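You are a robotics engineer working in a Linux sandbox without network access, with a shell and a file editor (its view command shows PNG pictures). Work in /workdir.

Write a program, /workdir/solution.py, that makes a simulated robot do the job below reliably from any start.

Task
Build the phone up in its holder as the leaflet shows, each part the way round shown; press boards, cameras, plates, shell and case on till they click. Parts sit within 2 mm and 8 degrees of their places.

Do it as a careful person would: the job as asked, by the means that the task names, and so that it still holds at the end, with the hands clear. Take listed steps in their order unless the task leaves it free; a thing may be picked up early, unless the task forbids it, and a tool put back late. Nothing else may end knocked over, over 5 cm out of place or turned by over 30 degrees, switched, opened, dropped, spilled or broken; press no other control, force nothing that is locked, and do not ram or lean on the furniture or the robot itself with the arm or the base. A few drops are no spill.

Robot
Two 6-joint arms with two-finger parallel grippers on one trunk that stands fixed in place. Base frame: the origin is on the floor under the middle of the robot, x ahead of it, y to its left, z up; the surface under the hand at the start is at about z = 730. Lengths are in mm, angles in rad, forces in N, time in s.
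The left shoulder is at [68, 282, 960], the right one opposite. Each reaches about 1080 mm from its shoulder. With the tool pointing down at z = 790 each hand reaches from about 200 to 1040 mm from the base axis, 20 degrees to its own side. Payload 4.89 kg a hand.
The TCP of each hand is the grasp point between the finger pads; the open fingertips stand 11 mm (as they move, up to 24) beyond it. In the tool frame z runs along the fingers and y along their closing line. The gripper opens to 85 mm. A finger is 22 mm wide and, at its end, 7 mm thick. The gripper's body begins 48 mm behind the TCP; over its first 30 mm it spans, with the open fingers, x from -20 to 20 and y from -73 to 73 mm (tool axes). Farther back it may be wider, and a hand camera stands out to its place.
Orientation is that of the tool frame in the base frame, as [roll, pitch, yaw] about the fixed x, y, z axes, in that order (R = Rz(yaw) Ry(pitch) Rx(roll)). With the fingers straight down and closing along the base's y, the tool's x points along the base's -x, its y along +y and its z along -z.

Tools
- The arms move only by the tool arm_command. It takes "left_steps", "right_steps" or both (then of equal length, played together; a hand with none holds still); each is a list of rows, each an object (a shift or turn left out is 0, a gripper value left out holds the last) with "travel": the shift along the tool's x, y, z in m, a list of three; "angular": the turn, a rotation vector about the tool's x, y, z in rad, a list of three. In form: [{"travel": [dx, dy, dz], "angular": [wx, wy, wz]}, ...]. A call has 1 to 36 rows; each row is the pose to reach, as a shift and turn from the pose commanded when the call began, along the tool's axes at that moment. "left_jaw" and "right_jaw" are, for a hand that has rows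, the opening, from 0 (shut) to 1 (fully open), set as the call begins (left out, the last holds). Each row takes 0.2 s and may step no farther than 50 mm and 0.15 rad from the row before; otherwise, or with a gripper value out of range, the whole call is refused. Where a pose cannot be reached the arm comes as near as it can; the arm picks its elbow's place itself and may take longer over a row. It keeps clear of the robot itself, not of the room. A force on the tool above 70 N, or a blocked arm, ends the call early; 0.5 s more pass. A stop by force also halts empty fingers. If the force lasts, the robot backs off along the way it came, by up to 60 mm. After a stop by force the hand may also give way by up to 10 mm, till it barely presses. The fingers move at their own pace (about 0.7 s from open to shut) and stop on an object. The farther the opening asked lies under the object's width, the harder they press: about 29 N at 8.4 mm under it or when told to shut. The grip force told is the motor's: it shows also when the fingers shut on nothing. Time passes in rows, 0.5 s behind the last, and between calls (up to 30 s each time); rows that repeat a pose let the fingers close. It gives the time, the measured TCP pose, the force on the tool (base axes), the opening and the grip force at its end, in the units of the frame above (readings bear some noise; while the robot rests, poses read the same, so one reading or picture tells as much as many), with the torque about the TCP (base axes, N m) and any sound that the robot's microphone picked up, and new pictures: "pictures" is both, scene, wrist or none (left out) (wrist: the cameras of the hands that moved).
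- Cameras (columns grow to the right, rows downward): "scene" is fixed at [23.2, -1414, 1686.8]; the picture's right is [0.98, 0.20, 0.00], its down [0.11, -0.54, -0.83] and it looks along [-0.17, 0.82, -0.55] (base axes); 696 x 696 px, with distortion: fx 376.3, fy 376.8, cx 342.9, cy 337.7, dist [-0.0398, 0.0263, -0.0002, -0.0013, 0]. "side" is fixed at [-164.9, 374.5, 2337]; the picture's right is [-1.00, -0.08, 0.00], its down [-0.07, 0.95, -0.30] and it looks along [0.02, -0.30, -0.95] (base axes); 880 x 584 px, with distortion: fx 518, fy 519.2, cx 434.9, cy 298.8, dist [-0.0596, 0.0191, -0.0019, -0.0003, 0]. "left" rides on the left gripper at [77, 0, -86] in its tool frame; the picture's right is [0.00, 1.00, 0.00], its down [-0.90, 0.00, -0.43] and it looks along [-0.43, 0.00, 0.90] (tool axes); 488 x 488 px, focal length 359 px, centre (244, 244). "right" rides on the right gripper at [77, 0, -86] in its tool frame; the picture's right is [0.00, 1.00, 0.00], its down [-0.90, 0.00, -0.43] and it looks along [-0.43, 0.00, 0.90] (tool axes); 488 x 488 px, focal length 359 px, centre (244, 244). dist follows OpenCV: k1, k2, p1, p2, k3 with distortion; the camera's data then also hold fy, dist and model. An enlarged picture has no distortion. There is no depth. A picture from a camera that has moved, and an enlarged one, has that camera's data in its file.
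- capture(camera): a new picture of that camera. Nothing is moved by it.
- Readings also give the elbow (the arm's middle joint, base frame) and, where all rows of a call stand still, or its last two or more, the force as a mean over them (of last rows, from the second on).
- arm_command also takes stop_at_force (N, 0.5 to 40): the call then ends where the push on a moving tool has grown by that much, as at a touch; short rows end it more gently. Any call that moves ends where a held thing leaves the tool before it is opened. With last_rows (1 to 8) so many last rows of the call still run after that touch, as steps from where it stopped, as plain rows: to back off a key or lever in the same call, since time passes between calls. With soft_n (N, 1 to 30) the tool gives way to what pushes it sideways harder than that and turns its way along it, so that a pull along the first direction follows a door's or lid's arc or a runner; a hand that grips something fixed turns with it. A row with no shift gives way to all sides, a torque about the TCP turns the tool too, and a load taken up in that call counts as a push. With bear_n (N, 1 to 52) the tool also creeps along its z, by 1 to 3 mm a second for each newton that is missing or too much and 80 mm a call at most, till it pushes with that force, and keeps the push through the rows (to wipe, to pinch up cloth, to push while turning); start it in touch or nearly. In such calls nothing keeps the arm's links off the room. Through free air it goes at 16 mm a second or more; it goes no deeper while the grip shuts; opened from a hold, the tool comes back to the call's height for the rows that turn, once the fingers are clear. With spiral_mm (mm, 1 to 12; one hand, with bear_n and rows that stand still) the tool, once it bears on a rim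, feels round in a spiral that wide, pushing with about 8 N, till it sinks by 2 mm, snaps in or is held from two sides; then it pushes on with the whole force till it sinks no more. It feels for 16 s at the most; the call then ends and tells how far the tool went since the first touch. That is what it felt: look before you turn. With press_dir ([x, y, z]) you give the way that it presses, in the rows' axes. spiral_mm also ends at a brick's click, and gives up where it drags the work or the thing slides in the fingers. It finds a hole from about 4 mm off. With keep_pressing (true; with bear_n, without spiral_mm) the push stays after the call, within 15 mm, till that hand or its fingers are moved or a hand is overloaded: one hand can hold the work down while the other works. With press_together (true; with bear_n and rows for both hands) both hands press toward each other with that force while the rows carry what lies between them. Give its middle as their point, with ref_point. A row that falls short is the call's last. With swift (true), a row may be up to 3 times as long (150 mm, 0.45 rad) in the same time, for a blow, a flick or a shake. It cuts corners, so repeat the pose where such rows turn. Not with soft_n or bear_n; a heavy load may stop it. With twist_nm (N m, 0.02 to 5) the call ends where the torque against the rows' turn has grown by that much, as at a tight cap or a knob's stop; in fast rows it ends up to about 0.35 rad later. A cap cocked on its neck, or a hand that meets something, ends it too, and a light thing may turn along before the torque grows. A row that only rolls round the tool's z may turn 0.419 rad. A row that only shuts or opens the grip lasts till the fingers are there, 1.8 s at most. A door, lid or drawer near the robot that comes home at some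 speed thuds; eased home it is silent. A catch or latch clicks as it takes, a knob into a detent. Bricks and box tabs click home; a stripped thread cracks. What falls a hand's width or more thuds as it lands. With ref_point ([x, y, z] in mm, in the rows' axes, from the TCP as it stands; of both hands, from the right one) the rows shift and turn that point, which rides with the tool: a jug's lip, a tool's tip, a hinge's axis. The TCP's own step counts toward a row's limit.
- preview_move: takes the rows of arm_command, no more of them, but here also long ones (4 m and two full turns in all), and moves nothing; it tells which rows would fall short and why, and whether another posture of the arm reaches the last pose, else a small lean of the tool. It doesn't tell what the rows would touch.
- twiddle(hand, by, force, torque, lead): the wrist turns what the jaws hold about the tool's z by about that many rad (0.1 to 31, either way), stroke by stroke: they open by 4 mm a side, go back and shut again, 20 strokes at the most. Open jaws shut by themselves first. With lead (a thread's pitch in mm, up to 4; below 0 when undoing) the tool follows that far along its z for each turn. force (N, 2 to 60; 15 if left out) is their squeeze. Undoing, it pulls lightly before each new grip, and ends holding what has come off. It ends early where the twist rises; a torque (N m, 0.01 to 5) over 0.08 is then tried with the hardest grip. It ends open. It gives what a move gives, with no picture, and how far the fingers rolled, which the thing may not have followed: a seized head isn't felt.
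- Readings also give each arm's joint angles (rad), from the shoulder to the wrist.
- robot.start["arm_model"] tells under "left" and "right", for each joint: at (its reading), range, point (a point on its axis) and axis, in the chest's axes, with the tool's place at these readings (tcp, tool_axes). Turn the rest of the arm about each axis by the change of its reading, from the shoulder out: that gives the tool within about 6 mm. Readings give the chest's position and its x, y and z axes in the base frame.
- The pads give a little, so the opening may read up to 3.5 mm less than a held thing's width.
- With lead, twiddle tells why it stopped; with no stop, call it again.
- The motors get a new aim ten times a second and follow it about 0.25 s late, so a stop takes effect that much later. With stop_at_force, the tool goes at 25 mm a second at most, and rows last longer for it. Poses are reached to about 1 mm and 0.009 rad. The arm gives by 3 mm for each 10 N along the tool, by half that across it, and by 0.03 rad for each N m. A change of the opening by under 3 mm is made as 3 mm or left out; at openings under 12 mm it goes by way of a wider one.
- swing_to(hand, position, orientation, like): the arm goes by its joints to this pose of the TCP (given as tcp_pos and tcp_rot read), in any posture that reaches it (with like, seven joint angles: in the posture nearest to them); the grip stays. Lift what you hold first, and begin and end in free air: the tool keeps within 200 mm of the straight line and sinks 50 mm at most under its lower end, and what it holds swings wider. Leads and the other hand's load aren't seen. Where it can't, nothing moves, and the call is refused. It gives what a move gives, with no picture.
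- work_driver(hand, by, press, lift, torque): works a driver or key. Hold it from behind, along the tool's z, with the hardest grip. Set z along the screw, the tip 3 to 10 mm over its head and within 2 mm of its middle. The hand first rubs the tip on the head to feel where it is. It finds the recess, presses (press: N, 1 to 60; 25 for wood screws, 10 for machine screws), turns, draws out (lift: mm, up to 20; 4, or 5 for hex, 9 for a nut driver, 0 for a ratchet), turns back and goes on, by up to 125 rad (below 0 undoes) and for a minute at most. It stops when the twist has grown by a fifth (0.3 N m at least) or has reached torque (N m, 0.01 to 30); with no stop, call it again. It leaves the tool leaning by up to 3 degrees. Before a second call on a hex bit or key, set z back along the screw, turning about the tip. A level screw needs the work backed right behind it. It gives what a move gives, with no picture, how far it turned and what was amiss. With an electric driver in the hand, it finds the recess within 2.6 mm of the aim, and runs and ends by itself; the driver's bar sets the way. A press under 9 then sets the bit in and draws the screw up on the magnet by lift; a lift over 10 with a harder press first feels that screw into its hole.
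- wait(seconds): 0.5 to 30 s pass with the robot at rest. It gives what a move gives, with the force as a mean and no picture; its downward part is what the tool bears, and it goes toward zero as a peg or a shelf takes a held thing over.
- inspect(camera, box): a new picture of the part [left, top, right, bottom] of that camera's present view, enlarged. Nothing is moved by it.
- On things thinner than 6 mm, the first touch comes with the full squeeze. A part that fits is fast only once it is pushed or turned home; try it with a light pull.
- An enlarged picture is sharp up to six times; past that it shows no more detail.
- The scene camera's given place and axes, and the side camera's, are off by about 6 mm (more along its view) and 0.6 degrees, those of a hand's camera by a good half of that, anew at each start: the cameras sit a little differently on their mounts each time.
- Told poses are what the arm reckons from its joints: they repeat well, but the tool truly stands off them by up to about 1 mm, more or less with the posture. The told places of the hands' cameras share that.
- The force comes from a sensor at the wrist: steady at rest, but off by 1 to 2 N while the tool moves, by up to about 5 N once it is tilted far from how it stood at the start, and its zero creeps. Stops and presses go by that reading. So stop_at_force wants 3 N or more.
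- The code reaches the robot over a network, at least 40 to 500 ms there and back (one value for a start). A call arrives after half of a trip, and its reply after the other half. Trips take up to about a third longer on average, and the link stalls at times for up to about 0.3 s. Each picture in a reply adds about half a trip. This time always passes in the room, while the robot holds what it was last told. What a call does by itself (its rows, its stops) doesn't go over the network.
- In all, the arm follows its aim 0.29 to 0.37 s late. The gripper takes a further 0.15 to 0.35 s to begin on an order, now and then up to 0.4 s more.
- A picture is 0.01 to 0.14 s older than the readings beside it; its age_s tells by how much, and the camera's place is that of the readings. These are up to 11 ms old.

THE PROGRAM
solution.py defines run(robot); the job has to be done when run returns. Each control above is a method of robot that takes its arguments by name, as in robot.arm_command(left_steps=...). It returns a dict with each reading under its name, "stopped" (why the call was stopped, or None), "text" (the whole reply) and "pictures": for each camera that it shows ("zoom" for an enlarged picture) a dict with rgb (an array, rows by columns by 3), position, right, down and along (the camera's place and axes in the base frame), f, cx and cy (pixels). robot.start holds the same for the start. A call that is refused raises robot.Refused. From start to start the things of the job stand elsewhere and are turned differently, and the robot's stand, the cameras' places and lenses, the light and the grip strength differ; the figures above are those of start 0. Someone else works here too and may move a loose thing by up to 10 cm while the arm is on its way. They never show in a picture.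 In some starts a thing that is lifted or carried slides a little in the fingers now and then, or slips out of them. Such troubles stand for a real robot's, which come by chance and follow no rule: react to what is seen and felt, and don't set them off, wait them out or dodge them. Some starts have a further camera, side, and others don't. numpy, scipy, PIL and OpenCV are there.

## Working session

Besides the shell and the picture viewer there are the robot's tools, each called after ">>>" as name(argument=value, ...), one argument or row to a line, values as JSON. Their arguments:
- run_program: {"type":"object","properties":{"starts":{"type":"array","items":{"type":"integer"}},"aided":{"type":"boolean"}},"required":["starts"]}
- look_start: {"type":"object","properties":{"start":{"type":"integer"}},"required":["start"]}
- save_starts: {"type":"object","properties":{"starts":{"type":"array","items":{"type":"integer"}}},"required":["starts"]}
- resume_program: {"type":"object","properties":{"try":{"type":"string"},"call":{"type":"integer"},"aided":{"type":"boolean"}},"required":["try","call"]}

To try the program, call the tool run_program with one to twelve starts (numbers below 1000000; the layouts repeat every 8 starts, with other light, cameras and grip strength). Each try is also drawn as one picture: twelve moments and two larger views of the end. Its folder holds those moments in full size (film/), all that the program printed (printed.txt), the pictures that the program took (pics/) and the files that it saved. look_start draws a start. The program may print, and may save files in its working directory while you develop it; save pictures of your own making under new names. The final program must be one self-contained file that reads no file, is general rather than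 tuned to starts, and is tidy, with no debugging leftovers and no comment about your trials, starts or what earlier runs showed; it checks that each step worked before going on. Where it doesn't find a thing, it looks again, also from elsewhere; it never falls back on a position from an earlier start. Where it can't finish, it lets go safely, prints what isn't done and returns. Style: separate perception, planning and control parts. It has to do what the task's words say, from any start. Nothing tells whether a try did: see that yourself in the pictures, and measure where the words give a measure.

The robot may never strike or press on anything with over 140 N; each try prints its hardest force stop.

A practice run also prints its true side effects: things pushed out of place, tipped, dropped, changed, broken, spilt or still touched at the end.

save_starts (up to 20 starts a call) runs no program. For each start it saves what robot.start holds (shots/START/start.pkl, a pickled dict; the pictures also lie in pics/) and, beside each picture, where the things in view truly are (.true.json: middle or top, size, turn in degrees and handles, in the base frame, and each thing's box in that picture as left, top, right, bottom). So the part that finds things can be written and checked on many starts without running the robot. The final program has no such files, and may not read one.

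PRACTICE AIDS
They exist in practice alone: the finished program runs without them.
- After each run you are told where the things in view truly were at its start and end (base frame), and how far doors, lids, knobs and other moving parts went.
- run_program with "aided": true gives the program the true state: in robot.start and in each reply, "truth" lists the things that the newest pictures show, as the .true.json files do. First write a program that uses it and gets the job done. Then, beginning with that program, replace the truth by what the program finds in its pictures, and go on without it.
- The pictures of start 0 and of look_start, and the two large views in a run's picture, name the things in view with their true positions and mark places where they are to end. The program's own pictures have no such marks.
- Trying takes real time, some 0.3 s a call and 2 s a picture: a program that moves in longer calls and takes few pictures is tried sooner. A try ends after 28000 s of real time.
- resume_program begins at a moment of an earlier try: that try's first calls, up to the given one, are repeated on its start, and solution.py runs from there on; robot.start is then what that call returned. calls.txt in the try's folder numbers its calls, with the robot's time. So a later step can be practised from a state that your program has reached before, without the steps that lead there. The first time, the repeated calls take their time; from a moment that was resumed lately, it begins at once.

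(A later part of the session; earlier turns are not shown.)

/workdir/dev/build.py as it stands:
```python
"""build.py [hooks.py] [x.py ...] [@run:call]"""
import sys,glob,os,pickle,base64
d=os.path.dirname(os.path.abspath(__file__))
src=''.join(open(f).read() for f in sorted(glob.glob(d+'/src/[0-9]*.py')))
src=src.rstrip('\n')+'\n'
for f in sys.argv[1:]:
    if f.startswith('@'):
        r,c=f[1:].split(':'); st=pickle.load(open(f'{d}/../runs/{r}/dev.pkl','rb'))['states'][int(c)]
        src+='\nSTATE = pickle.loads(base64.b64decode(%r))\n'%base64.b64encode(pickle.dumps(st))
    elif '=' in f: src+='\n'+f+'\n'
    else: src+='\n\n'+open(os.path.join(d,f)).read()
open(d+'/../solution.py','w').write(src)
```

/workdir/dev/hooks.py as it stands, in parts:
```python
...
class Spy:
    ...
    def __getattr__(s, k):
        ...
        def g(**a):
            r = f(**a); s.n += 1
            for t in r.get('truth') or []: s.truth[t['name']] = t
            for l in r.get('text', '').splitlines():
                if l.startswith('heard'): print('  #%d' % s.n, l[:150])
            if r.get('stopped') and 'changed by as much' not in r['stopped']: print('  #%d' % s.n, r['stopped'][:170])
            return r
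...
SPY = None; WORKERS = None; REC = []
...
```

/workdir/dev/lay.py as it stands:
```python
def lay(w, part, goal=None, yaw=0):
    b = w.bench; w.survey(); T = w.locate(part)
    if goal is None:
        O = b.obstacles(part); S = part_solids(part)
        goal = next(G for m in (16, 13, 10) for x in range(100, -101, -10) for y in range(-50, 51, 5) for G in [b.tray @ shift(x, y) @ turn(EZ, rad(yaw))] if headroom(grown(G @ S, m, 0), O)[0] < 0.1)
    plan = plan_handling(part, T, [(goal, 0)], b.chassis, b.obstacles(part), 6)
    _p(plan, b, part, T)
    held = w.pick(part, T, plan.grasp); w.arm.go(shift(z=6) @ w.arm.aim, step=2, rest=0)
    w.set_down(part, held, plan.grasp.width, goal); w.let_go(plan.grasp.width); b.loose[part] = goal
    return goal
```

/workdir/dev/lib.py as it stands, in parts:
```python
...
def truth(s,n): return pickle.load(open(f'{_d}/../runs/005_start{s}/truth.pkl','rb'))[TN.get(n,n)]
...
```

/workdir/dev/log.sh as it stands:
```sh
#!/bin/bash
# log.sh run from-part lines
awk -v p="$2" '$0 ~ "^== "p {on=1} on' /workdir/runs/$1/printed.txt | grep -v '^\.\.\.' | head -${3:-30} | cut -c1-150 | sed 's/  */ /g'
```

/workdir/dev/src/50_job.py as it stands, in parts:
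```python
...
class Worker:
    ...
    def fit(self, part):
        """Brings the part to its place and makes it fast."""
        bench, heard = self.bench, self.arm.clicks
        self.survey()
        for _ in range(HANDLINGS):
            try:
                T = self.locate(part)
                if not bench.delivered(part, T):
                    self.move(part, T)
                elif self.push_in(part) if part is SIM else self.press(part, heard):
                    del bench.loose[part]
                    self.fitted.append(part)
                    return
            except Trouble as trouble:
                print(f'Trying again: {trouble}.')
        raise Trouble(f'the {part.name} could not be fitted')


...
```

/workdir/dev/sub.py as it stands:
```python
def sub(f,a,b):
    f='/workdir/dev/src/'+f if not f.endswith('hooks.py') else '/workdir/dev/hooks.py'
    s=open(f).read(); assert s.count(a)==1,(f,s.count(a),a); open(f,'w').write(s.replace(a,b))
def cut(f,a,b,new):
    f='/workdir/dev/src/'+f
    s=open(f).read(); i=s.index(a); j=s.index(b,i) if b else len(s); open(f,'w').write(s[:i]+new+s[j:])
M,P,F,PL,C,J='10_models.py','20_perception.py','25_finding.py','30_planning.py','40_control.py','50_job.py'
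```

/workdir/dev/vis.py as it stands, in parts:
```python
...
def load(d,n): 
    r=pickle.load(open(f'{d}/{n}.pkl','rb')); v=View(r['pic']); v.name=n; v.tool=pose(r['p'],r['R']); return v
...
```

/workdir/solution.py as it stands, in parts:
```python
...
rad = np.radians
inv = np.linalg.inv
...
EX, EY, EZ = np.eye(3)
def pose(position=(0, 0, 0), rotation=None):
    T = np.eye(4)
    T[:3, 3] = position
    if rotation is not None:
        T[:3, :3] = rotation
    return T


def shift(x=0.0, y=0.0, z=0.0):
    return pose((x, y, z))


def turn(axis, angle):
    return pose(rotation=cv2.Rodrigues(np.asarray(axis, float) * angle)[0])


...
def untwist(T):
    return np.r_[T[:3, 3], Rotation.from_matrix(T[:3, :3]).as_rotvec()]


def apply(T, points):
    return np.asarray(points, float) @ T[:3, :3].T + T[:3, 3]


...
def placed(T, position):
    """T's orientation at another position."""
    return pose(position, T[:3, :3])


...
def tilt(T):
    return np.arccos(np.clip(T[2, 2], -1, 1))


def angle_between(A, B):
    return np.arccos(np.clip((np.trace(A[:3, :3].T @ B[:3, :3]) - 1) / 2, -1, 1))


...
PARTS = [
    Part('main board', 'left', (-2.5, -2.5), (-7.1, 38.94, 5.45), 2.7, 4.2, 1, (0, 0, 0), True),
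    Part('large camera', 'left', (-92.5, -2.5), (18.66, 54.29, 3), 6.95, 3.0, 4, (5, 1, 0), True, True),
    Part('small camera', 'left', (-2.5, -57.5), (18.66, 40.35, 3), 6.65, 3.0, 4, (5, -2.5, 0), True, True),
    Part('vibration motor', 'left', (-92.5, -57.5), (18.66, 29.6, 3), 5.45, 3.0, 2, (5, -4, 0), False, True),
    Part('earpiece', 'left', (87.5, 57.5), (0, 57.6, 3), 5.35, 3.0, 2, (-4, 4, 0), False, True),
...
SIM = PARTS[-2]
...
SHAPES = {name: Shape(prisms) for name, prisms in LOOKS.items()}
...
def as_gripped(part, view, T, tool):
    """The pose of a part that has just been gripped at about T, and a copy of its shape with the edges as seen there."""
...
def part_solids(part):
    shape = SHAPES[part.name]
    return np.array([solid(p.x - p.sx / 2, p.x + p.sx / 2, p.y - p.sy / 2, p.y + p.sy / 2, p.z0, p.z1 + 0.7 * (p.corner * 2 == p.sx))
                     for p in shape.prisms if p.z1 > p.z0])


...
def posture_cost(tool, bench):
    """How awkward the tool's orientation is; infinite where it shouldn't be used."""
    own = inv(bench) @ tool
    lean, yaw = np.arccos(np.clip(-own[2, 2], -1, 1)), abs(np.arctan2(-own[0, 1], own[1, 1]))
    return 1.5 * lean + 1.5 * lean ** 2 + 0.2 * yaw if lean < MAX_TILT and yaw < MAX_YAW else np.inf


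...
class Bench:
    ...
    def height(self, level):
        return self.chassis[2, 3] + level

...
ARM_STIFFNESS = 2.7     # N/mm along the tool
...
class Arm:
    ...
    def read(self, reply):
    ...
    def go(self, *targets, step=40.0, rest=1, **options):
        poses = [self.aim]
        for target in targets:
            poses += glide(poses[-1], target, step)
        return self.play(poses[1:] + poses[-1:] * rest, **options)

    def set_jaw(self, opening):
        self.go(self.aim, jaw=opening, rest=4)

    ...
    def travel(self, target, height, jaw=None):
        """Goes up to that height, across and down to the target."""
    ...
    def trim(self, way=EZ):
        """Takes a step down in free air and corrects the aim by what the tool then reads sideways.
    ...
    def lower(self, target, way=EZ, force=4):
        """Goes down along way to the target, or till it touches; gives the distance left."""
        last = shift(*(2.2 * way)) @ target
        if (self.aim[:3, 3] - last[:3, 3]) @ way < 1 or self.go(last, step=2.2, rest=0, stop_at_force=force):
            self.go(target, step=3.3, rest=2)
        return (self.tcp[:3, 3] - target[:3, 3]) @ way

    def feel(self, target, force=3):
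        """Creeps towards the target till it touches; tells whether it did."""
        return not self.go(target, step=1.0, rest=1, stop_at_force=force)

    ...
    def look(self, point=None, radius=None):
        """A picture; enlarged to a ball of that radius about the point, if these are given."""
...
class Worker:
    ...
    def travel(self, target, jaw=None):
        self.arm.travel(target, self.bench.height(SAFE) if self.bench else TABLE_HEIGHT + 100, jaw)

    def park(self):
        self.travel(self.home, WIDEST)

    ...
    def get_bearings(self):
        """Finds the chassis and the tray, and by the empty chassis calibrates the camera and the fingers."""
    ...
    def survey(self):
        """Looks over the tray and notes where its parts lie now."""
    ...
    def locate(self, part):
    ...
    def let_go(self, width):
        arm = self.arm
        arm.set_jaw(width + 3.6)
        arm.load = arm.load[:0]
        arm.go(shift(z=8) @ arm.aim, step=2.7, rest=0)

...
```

View /workdir/pics/a.png

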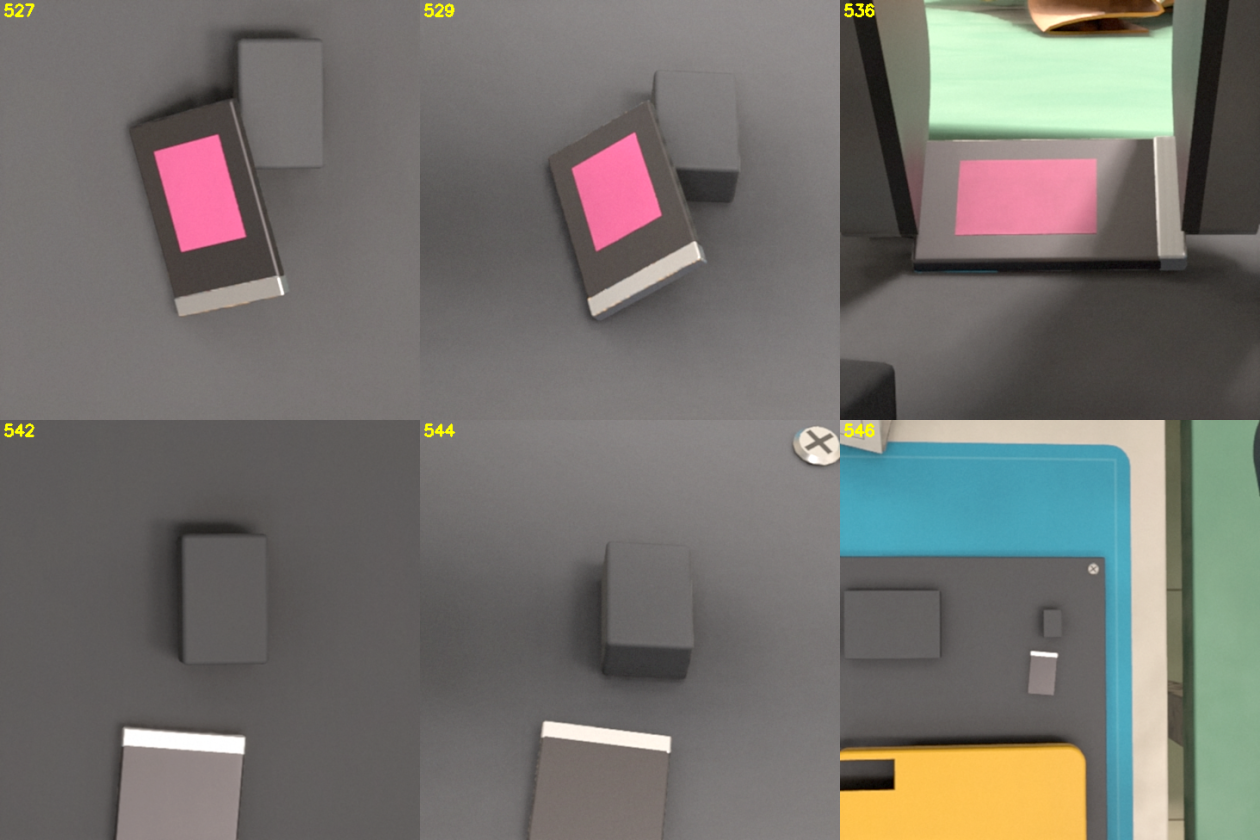

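```bash
cd /workdir/runs && for d in 01[0-9]_* 02[0-3]_*; do awk -v d=$d '/^== /{p=$2} /^Trying|left the tool/&&!/not to be found/&&!/^Trying.*left the tool/&&!/T: tcp/{printf "%s %s: %s\n", d, p, substr($0,1,75)} /SLID/{printf "%s %s: %s\n", d,p,$0}' $d/printed.txt; done | sed 's/Trying again: //; s/_start/_/' | grep -v "023_36 SIM" | cut -c1-110
```

```text
010_0 vibration: there is no way to grip the vibration motor.
010_0 vibration: there is no way to grip the vibration motor.
010_0 vibration: there is no way to grip the vibration motor.
010_0 vibration: there is no way to grip the vibration motor.
010_0 vibration: there is no way to grip the vibration motor.
010_0 vibration: there is no way to grip the vibration motor.
010_0 vibration: there is no way to grip the vibration motor.
010_0 vibration: there is no way to grip the vibration motor.
010_1 charging:   #306 stopped in row 2 (left hand): the held thing left the tool; the comm
010_2 vibration:   #187 stopped in row 3 (left hand): the held thing left the tool; the comm
010_2 vibration: the fingers did not close on the vibration motor.
010_2 vibration: there is no way to grip the vibration motor.
010_2 vibration: there is no way to grip the vibration motor.
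010_2 vibration: there is no way to grip the vibration motor.
010_3 vibration: the fingers did not close on the vibration motor.
010_3 vibration: the fingers did not close on the vibration motor.
010_3 charging:   #310 stopped in row 2 (left hand): the held thing left the tool; the comm
010_3 charging:   #333 stopped in row 2 (left hand): the held thing left the tool; the comm
010_3 charging:   #356 stopped in row 2 (left hand): the held thing left the tool; the comm
010_3 charging:   #379 stopped in row 2 (left hand): the held thing left the tool; the comm
010_3 charging:   #402 stopped in row 2 (left hand): the held thing left the tool; the comm
010_3 charging:   #425 stopped in row 2 (left hand): the held thing left the tool; the comm
010_3 charging:   #448 stopped in row 2 (left hand): the held thing left the tool; the comm
010_4 vibration: there is no way to grip the vibration motor.
010_4 vibration: there is no way to grip the vibration motor.
010_4 vibration: the vibration motor no longer lies where it was.
010_4 vibration: the vibration motor no longer lies where it was.
010_4 vibration: there is no way to grip the vibration motor.
010_4 vibration: there is no way to grip the vibration motor.
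010_4 vibration: there is no way to grip the vibration motor.
010_5 large: there is no way to grip the large camera.
010_5 large: there is no way to grip the large camera.
010_5 large: there is no way to grip the large camera.
010_5 large: there is no way to grip the large camera.
010_5 large: there is no way to grip the large camera.
010_5 large: there is no way to grip the large camera.
010_5 large: the fingers did not close on the large camera.
010_5 large: there is no way to grip the large camera.
010_5 large: there is no way to grip the large camera.
010_6 vibration: the vibration motor no longer lies where it was.
010_6 vibration: the vibration motor no longer lies where it was.
010_6 vibration: the vibration motor no longer lies where it was.
010_6 vibration: there is no way to grip the vibration motor.
010_6 vibration: there is no way to grip the vibration motor.
010_6 vibration: there is no way to grip the vibration motor.
010_6 vibration: there is no way to grip the vibration motor.
010_7 vibration: the fingers did not close on the vibration motor.
010_7 earpiece: the earpiece is not seen in the fingers.
010_7 charging:   #407 stopped in row 2 (left hand): the held thing left the tool; the comm
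010_7 charging:   #453 stopped in row 2 (left hand): the held thing left the tool; the comm
010_7 charging:   #499 stopped in row 2 (left hand): the held thing left the tool; the comm
012_3 antenna: the antenna plate is not seen between the fingers.
012_3 antenna:   #495 stopped in row 10 (left hand): the held thing left the tool; the com
012_3 antenna: the fingers did not close on the antenna plate.
012_3 antenna: the fingers did not close on the antenna plate.
012_3 antenna: the fingers did not close on the antenna plate.
012_3 antenna: the fingers did not close on the antenna plate.
012_3 antenna: the fingers did not close on the antenna plate.
012_3 antenna: the fingers did not close on the antenna plate.
012_3 antenna: the fingers did not close on the antenna plate.
015_8 :   #70 stopped in row 5 (left hand): the held thing left the tool; the comma
016_16 SIM: the SIM carrier does not go into its slot.
016_16 SIM: the fingers met something beside the SIM carrier.
016_16 SIM: the fingers met something beside the SIM carrier.
016_16 SIM: the fingers did not close on the SIM carrier.
016_16 SIM: the fingers met something beside the SIM carrier.
016_16 SIM: the fingers met something beside the SIM carrier.
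016_16 SIM: the fingers did not close on the SIM carrier.
016_16 SIM: the fingers did not close on the SIM carrier.
016_16 SIM: the fingers did not close on the SIM carrier.
016_17 loudspeaker: the fingers met something beside the loudspeaker.
016_17 loudspeaker: the fingers did not close on the loudspeaker.
016_17 SIM: the SIM carrier no longer lies where it was.
016_17 SIM: the fingers did not close on the SIM carrier.
016_17 SIM: the fingers did not close on the SIM carrier.
016_17 SIM: the fingers did not close on the SIM carrier.
016_17 SIM: the fingers did not close on the SIM carrier.
016_17 SIM: the fingers did not close on the SIM carrier.
016_17 SIM: the fingers did not close on the SIM carrier.
016_17 SIM: the fingers did not close on the SIM carrier.
016_17 SIM: the fingers did not close on the SIM carrier.
016_18 SIM:  #460 in_hand 0.93 SLID [-0.06 -0.01  0.02] 3.7 open 23.1
016_19 board:  #375 in_hand 0.93 SLID [0.19 0.01 2.82] 3.1 open 34.0
016_19 antenna: the antenna plate no longer lies where it was.
016_19 SIM: the fingers did not close on the SIM carrier.
016_20 SIM: the fingers did not close on the SIM carrier.
016_20 SIM: the fingers did not close on the SIM carrier.
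016_20 SIM: the fingers did not close on the SIM carrier.
016_20 SIM: the SIM carrier no longer lies where it was.
016_20 SIM: the SIM carrier no longer lies where it was.
016_20 SIM: the SIM carrier no longer lies where it was.
016_20 SIM: the SIM carrier no longer lies where it was.
016_21 board:  #373 in_hand 0.94 SLID [-0.27  0.06  1.8 ] 2.5 open 34.0
016_21 SIM:  #503 in_hand 0.86 SLID [0.59 0.12 1.53] 4.5 open 14.4
016_21 SIM:  #528 in_hand 0.69 SLID [-0.36 -0.01  1.68] 9.7 open 14.8
016_21 SIM:  #533 in_hand 0.78 SLID [0.14 0.   0.02] 2.1 open 14.8
016_22 vibration: the vibration motor no longer lies where it was.
016_22 vibration: the vibration motor no longer lies where it was.
016_22 vibration: the vibration motor no longer lies where it was.
016_22 vibration: the vibration motor no longer lies where it was.
016_22 vibration: the vibration motor no longer lies where it was.
016_22 vibration: the vibration motor no longer lies where it was.
016_22 vibration: the vibration motor no longer lies where it was.
016_22 vibration: the vibration motor no longer lies where it was.
016_22 vibration: the vibration motor no longer lies where it was.
016_23 vibration: there is no way to grip the vibration motor.
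016_23 vibration: there is no way to grip the vibration motor.
016_23 vibration: there is no way to grip the vibration motor.
016_23 vibration: there is no way to grip the vibration motor.
016_23 vibration: there is no way to grip the vibration motor.
016_23 vibration: there is no way to grip the vibration motor.
016_23 vibration: there is no way to grip the vibration motor.
016_23 vibration: there is no way to grip the vibration motor.
016_23 vibration: there is no way to grip the vibration motor.
017_19 bumper:   #612 stopped in row 3 (right hand): the held thing left the tool; the com
017_19 bumper: the bumper case slipped out of the fingers.
018_17 loudspeaker:   #413 stopped in row 5 (right hand): the held thing left the tool; the com
018_17 loudspeaker:   #414 stopped in row 3 (right hand): the held thing left the tool; the com
021_17 :   #380 stopped in row 2 (right hand): the held thing left the tool; the com
023_32 charging: the charging board lies askew between the fingers.
023_32 antenna: the antenna plate lies askew between the fingers.
023_32 antenna: the antenna plate lies askew between the fingers.
023_32 SIM: the SIM carrier lies askew between the fingers.
023_33 SIM:   #538 stopped in row 11 (right hand): the held thing left the tool; the co
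023_36 earpiece: the earpiece is not seen between the fingers.
023_36 board:  #411 in_hand 0.92 SLID [-0.26 -0.04  2.63] 4.3 open 34.1
023_36 rear:   #519 stopped in row 13 (right hand): the held thing left the tool; the co
023_37 antenna: the antenna plate lies askew between the fingers.
023_37 SIM: the SIM carrier lies askew between the fingers.
023_38 earpiece:   #191 stopped in row 5 (left hand): the held thing left the tool; the comm
023_38 earpiece: the fingers did not close on the earpiece.
023_38 board: the board shield lies askew between the fingers.
023_38 antenna: the antenna plate lies askew between the fingers.
023_39 rear:  #461 in_hand 0.88 SLID [-0.18 -0.03  2.98] 0.8 open 56.8
023_39 SIM: the SIM carrier lies askew between the fingers.
023_39 SIM: the SIM carrier lies askew between the fingers.
023_39 SIM: the SIM carrier lies askew between the fingers.
```

```bash
cd /workdir/dev && ./log.sh 023_start38 earp 32; ./log.sh 023_start37 ante 32
```

```text
== earpiece (call 178, cpu 27)
 #185 measure 0.94/0.00/0.91 [ 40.8 241.2 -11.6] [180. 1. 0.]
 plan 10.7 w 15.2 bite 2.9 slack 2.5 at [ 0. -3.4 -3.9] pick -90/50 -> [-142. 139. -6.] -0/40
 #188 follow 0.81/0.74 [-0.1 0.23 0.15] [-1.3 0.2 -0.2] open 20.2
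 #191 stopped in row 5 (left hand): the held thing left the tool; the commanded pose is now the measured one
 #192 T: tcp-aim [ 0.51 -0.24 0.51] F [ 0. -1.8 4.3] open 7.6 
Trying again: the fingers did not close on the earpiece.
 #199 measure 0.79/0.00/0.88 [ 43.5 245.4 -13. ] [116.2 13.6 6.4]
 plan -1.3 w 15.2 bite 4.6 slack 2.5 at [0. 0.5 4.2] pick 102/2 -> [-137. 194. -6.] -0/25
 #202 follow 0.70/0.41 [-0.52 -0.93 -2.14] [ 1.9 0.8 -0.4] open 20.5
 #206 gripped 0.73/0.21 [-0.19 -0.1 -0.33] [3.4 0.8 0.1] open 15.1
 #209 in_hand 0.74 open 15.1
 drop 0.0 left 0.4 [-0.2 1. 0.7] [0.01 0.38 0.05]
 #220 measure 0.94/0.00/0.82 [-145.6 194.1 -6. ] [-87.1 89.2 -55.8]
 plan -2.2 w 15.2 bite 4.4 slack 2.5 at [ 0. -0.2 3.3] pick -2/14 -> [-142. 194. -6.] -0/12
 #223 follow 0.91/0.88 [ 0.03 0.01 -0.03] [-0.2 -0.1 -0.1] open 20.5
 #227 gripped 0.81/0.54 [-0.38 0.37 0.39] [ 0.2 -0.2 0.2] open 15.1
 #230 in_hand 0.91 open 15.1
 drop 0.0 left 0.5 [ 0. -1. 0.6] [0.14 0.47 0.12]
 #241 measure 0.97/0.00/0.83 [-138.1 194.9 -4.7] [127.1 127.4 0. ]
 plan 1.9 w 15.2 bite 6.1 slack 2.5 at [ 0. -0.6 4.5] pick -0/40 -> [-142. 194. -6.] -0/50
 #244 follow 0.91/0.43 [-0.24 -0.01 0.01] [-1.1 0.2 -0.2] open 20.5
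 #248 gripped 0.88/0.25 [-0.44 -0.18 -0.19] [-1.9 0.1 -0.1] open 15.1
 #251 in_hand 0.90 open 15.1
 drop 0.0 left 9.1 [ 0.2 -2.1 1.3] [-0.01 9.15 -0.19]
 #264 measure 0.82/0.00/0.81 [-142.7 195.6 -6.6] [70.5 67.3 67.3]
 plan 5.1 w 15.2 bite 6.9 slack 2.5 at [ 0. -1.2 0.5] pick -3/50 -> [-139. 139. -10.] -90/40
 #267 follow 0.74/0.33 [-0.14 -0.23 0.19] [-0.6 -0.3 -0.3] open 20.2
 #271 gripped 0.70/0.28 [-0.39 0.05 0.04] [ 0.4 -0.3 0. ] open 15.1
 #274 in_hand 0.91 open 15.1
 drop 0.0 left -0.2 [ 0.2 -0.9 0.2] [-0.47 0.16 -0.23]
 #285 measure 0.97/0.98/0.86 [-139.9 139.8 -10. ] [-0. -0. -0.]
== antenna plate (call 408, cpu 58)
 #415 measure 0.93/0.93/0.90 [-50.5 254.9 -9.7] [-0. 0. -0.1]
 plan 3.8 w 18.8 bite 3.1 slack 2.5 at [ 0. 0. -2.1] pick -0/0 -> [ -0. -51. 9.] -0/0
 #418 follow 0.92/0.69 [ 0.16 -0.35 0.01] [-0.2 -0.4 -0. ] open 24.0
 #422 gripped 0.73/0.63 [ 0.36 -0.15 1.02] [-7.7 -0.6 -0.3] open 18.4
 #422 T: tcp-aim [ 1.05 -0.3 -0.93] F [-0.6 -0.7 0.1] open 18.4 
Trying again: the antenna plate lies askew between the fingers.
 #429 measure 0.93/0.93/0.90 [-50.5 254.2 -9.7] [-0. -0. -0.2]
 plan 0.8 w 49.0 bite 4.1 slack 2.5 at [ 0. 0. -3.1] pick 90/0 -> [-139. 255. -10.] 90/0
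 #432 follow 0.88/0.87 [0.24 0.17 0.17] [-0.3 0.5 0.2] open 54.4
 #436 gripped 0.65/0.78 [0.14 0.84 0.57] [ 0.8 -1.1 1.8] open 48.5
 #439 in_hand 0.94 open 48.5
 drop 0.0 left -0.5 [-0.8 0.2 2.9] [ 0.19 0.06 -0.5 ]
 #450 measure 0.94/0.94/0.87 [-139.6 253.6 -9.6] [-0. 0. -1.5]
 plan 2.8 w 49.0 bite 4.1 slack 2.5 at [ 0. 0. -3.1] pick 88/0 -> [-49. 255. -10.] 90/0
 #453 follow 0.85/0.88 [0.28 0.34 0.21] [-0.2 0.4 0.2] open 54.4
 #457 gripped 0.74/0.76 [ 0.09 -0.28 0.4 ] [-0.2 0.1 0.6] open 48.8
 #460 in_hand 0.95 open 48.8
 drop 0.0 left 0.4 [-0.9 -0.9 3.8] [0.07 0.37 0.36]
 #471 measure 0.93/0.93/0.87 [-49.7 255.1 -9.9] [-0. 0. -0.5]
 plan 0.8 w 49.0 bite 4.1 slack 2.5 at [ 0. 0. -3.1] pick 89/0 -> [-139. 255. -10.] 90/0
 #474 follow 0.85/0.93 [0.41 0.26 0.19] [-0.1 0.4 0.2] open 54.4
 #478 gripped 0.67/0.82 [0.13 0.45 0.51] [ 0.4 -0.7 1.5] open 48.8
 #481 in_hand 0.95 open 48.8
 drop 0.0 left -0.1 [-0.3 -0.8 3.2] [ 0.21 0.21 -0.15]
 #492 measure 0.93/0.93/0.88 [-139.2 254.3 -9.8] [-0. -0. -1.5]
 plan 3.8 w 18.8 bite 3.1 slack 2.5 at [ 0. 0. -2.1] pick -2/0 -> [ -0. -51. 9.] -0/0
 #495 follow 0.91/0.72 [0.1 0.13 0.02] [-0.2 -0.4 0. ] open 23.6
 #499 gripped 0.73/0.66 [ 0.3 -0.04 0.22] [ 1.2 -0.7 -0.3] open 18.4
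 #502 in_hand 0.98 open 18.4
 drop 4.3 left -0.2 [-1.3 0.4 3.4] [-0.54 0.03 4.12]
 #513 in_place 0.93/0.93/0.87 [0.61 0.53 1.16] [-0.2 -0.1 0.7]
```

```bash
cd /workdir/dev && cat > x7.py <<'EOF'
import random
TN = {'battery': 'lithium battery', 'SIM carrier': 'sim carrier'}
def tz(part):
    t = SPY.truth.get(TN.get(part.name, part.name)) or {}
    for k in ('middle', 'centre', 'center', 'position', 'top'):
        if k in t: return t[k][2]
    return float('nan')
def trial(w, part, T, axis, pitch, preload, under, flat=True):
    arm, b, shape = w.arm, w.bench, SHAPES[part.name]
    body = part_solids(part)[0]; half = np.diag(body)[:3]; width = 2 * half[axis]
    closing = np.eye(3)[axis]
    R = min((pose(rotation=np.c_[np.cross(EZ, s * closing), s * closing, -EZ]) for s in (1, -1)), key=lambda R: posture_cost(T @ R, b.chassis))
    p = rad(pitch); t = 2 * half[2]
    mid = (t / np.tan(abs(p)) - t * np.tan(abs(p))) / 2 if pitch else 0
    tips = R @ shift(-np.sign(p) * mid, 0, 0 if flat else 2.1) @ turn(EY, p) @ shift(np.sign(p) * 11)
    tool = T @ tips @ inv(arm.tips(width))
    w.travel(shift(z=9) @ tool, width + 4); arm.trim()
    arm.look(apply(T, shape.middle), shape.radius + 5); z0 = tz(part)
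    if flat:
        arm.go(shift(z=2.4) @ tool, step=2.2, rest=0); arm.feel(shift(z=-2) @ tool)
    else: arm.lower(tool)
    touch = arm.tcp[2, 3] - tool[2, 3]; t0 = arm.aim
    if preload: arm.go(shift(z=-preload / ARM_STIFFNESS) @ t0, step=3)
    f = arm.force[2]
    arm.set_jaw(width - under); o1 = arm.opening - width; g1 = SPY.last.get(arm.side + '_gripper_force')
    if preload: arm.go(t0, step=3, rest=2)
    arm.go(shift(z=5) @ t0, step=2, rest=1); o2 = arm.opening - width
    if under < 5: arm.set_jaw(width - 6)
    o3 = arm.opening - width
    held = inv(tool) @ T
    v = arm.look(apply(arm.tcp @ held, shape.middle), shape.radius + 5); dz = tz(part) - z0
    s, _ = _ag(part, v, arm.tcp @ held, arm.tcp); x = untwist(inv(arm.tcp) @ placed(s.pose @ inv(arm.tcp @ held), (0, 0, 0)) @ placed(arm.tcp, (0, 0, 0)))
    print('R %s flat%d ax%d p%d pre%d un%.1f | touch %.1f F %.0f open %.1f %.1f %.1f G %s dz %.1f ok %d roll %.1f e %.2f #%d' % (part.name[:4], flat, axis, pitch, preload, under, touch, f, o1, o2, o3, g1, dz, o3 > -4 and dz > 3, np.degrees(angle_between(s.pose, arm.tcp @ held)), s.edges, SPY.n))
    arm.go(shift(z=0.8) @ t0, step=2, rest=1); w.let_go(width)
_src = {}
def _ag(*a):
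    import io, contextlib
    with contextlib.redirect_stdout(io.StringIO()): return as_gripped(*a)
def series(w, part, T, options, flat=True):
    for o in options:
        try:
            w.bench.loose[part] = T; T = w.locate(part)
            if tilt(T) > rad(3) or (T[2, 3] < w.bench.height(-14)) != flat: print('series ends'); return
            trial(w, part, T, *o, flat)
        except Trouble as t: print(t); w.let_go(40)
def laid(w, part):
    for _ in range(3):
        try: return lay(w, part, yaw=10)
        except Trouble as t: print(t); w.let_go(40)
def experiment(workers, fitted):
    rnd = random.Random(int(SPY.start['left_tcp_pos'][0] * 10)); PN = {p.name: p for p in PARTS}
    for side in ('right', 'left'):
        w = workers[side]; w.get_bearings()
        part = SIM if side == 'right' else PN[rnd.choice(['antenna plate', 'board shield', 'main board', 'charging board'])]
        try:
            if side == 'left':
                w.survey(); series(w, PN['antenna plate'], w.locate(PN['antenna plate']), [(1, 0, 0, u) for u in (1.5, 6) * 3], False)
            opts = [(1, p, pre, u) for p in (0, 20) for pre in (0, 8, 17) for u in (1.5, 6)]; rnd.shuffle(opts)
            T = laid(w, part)
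            if T is not None: series(w, part, T, opts)
        except (Trouble, StopIteration) as t: print('gave up', t)
        w.park()
EOF
python - <<'EOF'
from sub import *
sub('hooks.py',"r = f(**a); s.n += 1","r = s.last = f(**a); s.n += 1")
EOF
python - <<'EOF'
import json,glob
f=sorted(glob.glob('/workdir/shots/*/pics/*.true.json'))[0]; print(json.dumps(json.load(open(f)))[:500])
EOF
python build.py hooks.py lay.py x7.py && python -c "import ast;ast.parse(open('/workdir/solution.py').read())"
```

```text
{"time_s": 0.0, "things": [{"name": "vibration motor", "centre": [440.0, 140.0, 743.0], "size": [7.0, 14.0, 6.0], "yaw": -90.0, "tilt": 0, "foot_top_z": [740.0, 746.0], "box": [52, 37, 65, 54]}, {"name": "earpiece", "centre": [583.0, 247.0, 736.0], "size": [7.0, 15.0, 5.0], "yaw": -97.0, "tilt": 0, "foot_top_z": [733.0, 738.0], "box": [181, 184, 189, 199]}, {"name": "loudspeaker", "centre": [481.0, 217.0, 736.0], "size": [19.0, 25.0, 6.0], "yaw": -92.0, "tilt": 0, "foot_top_z": [733.0, 739.0], "
```

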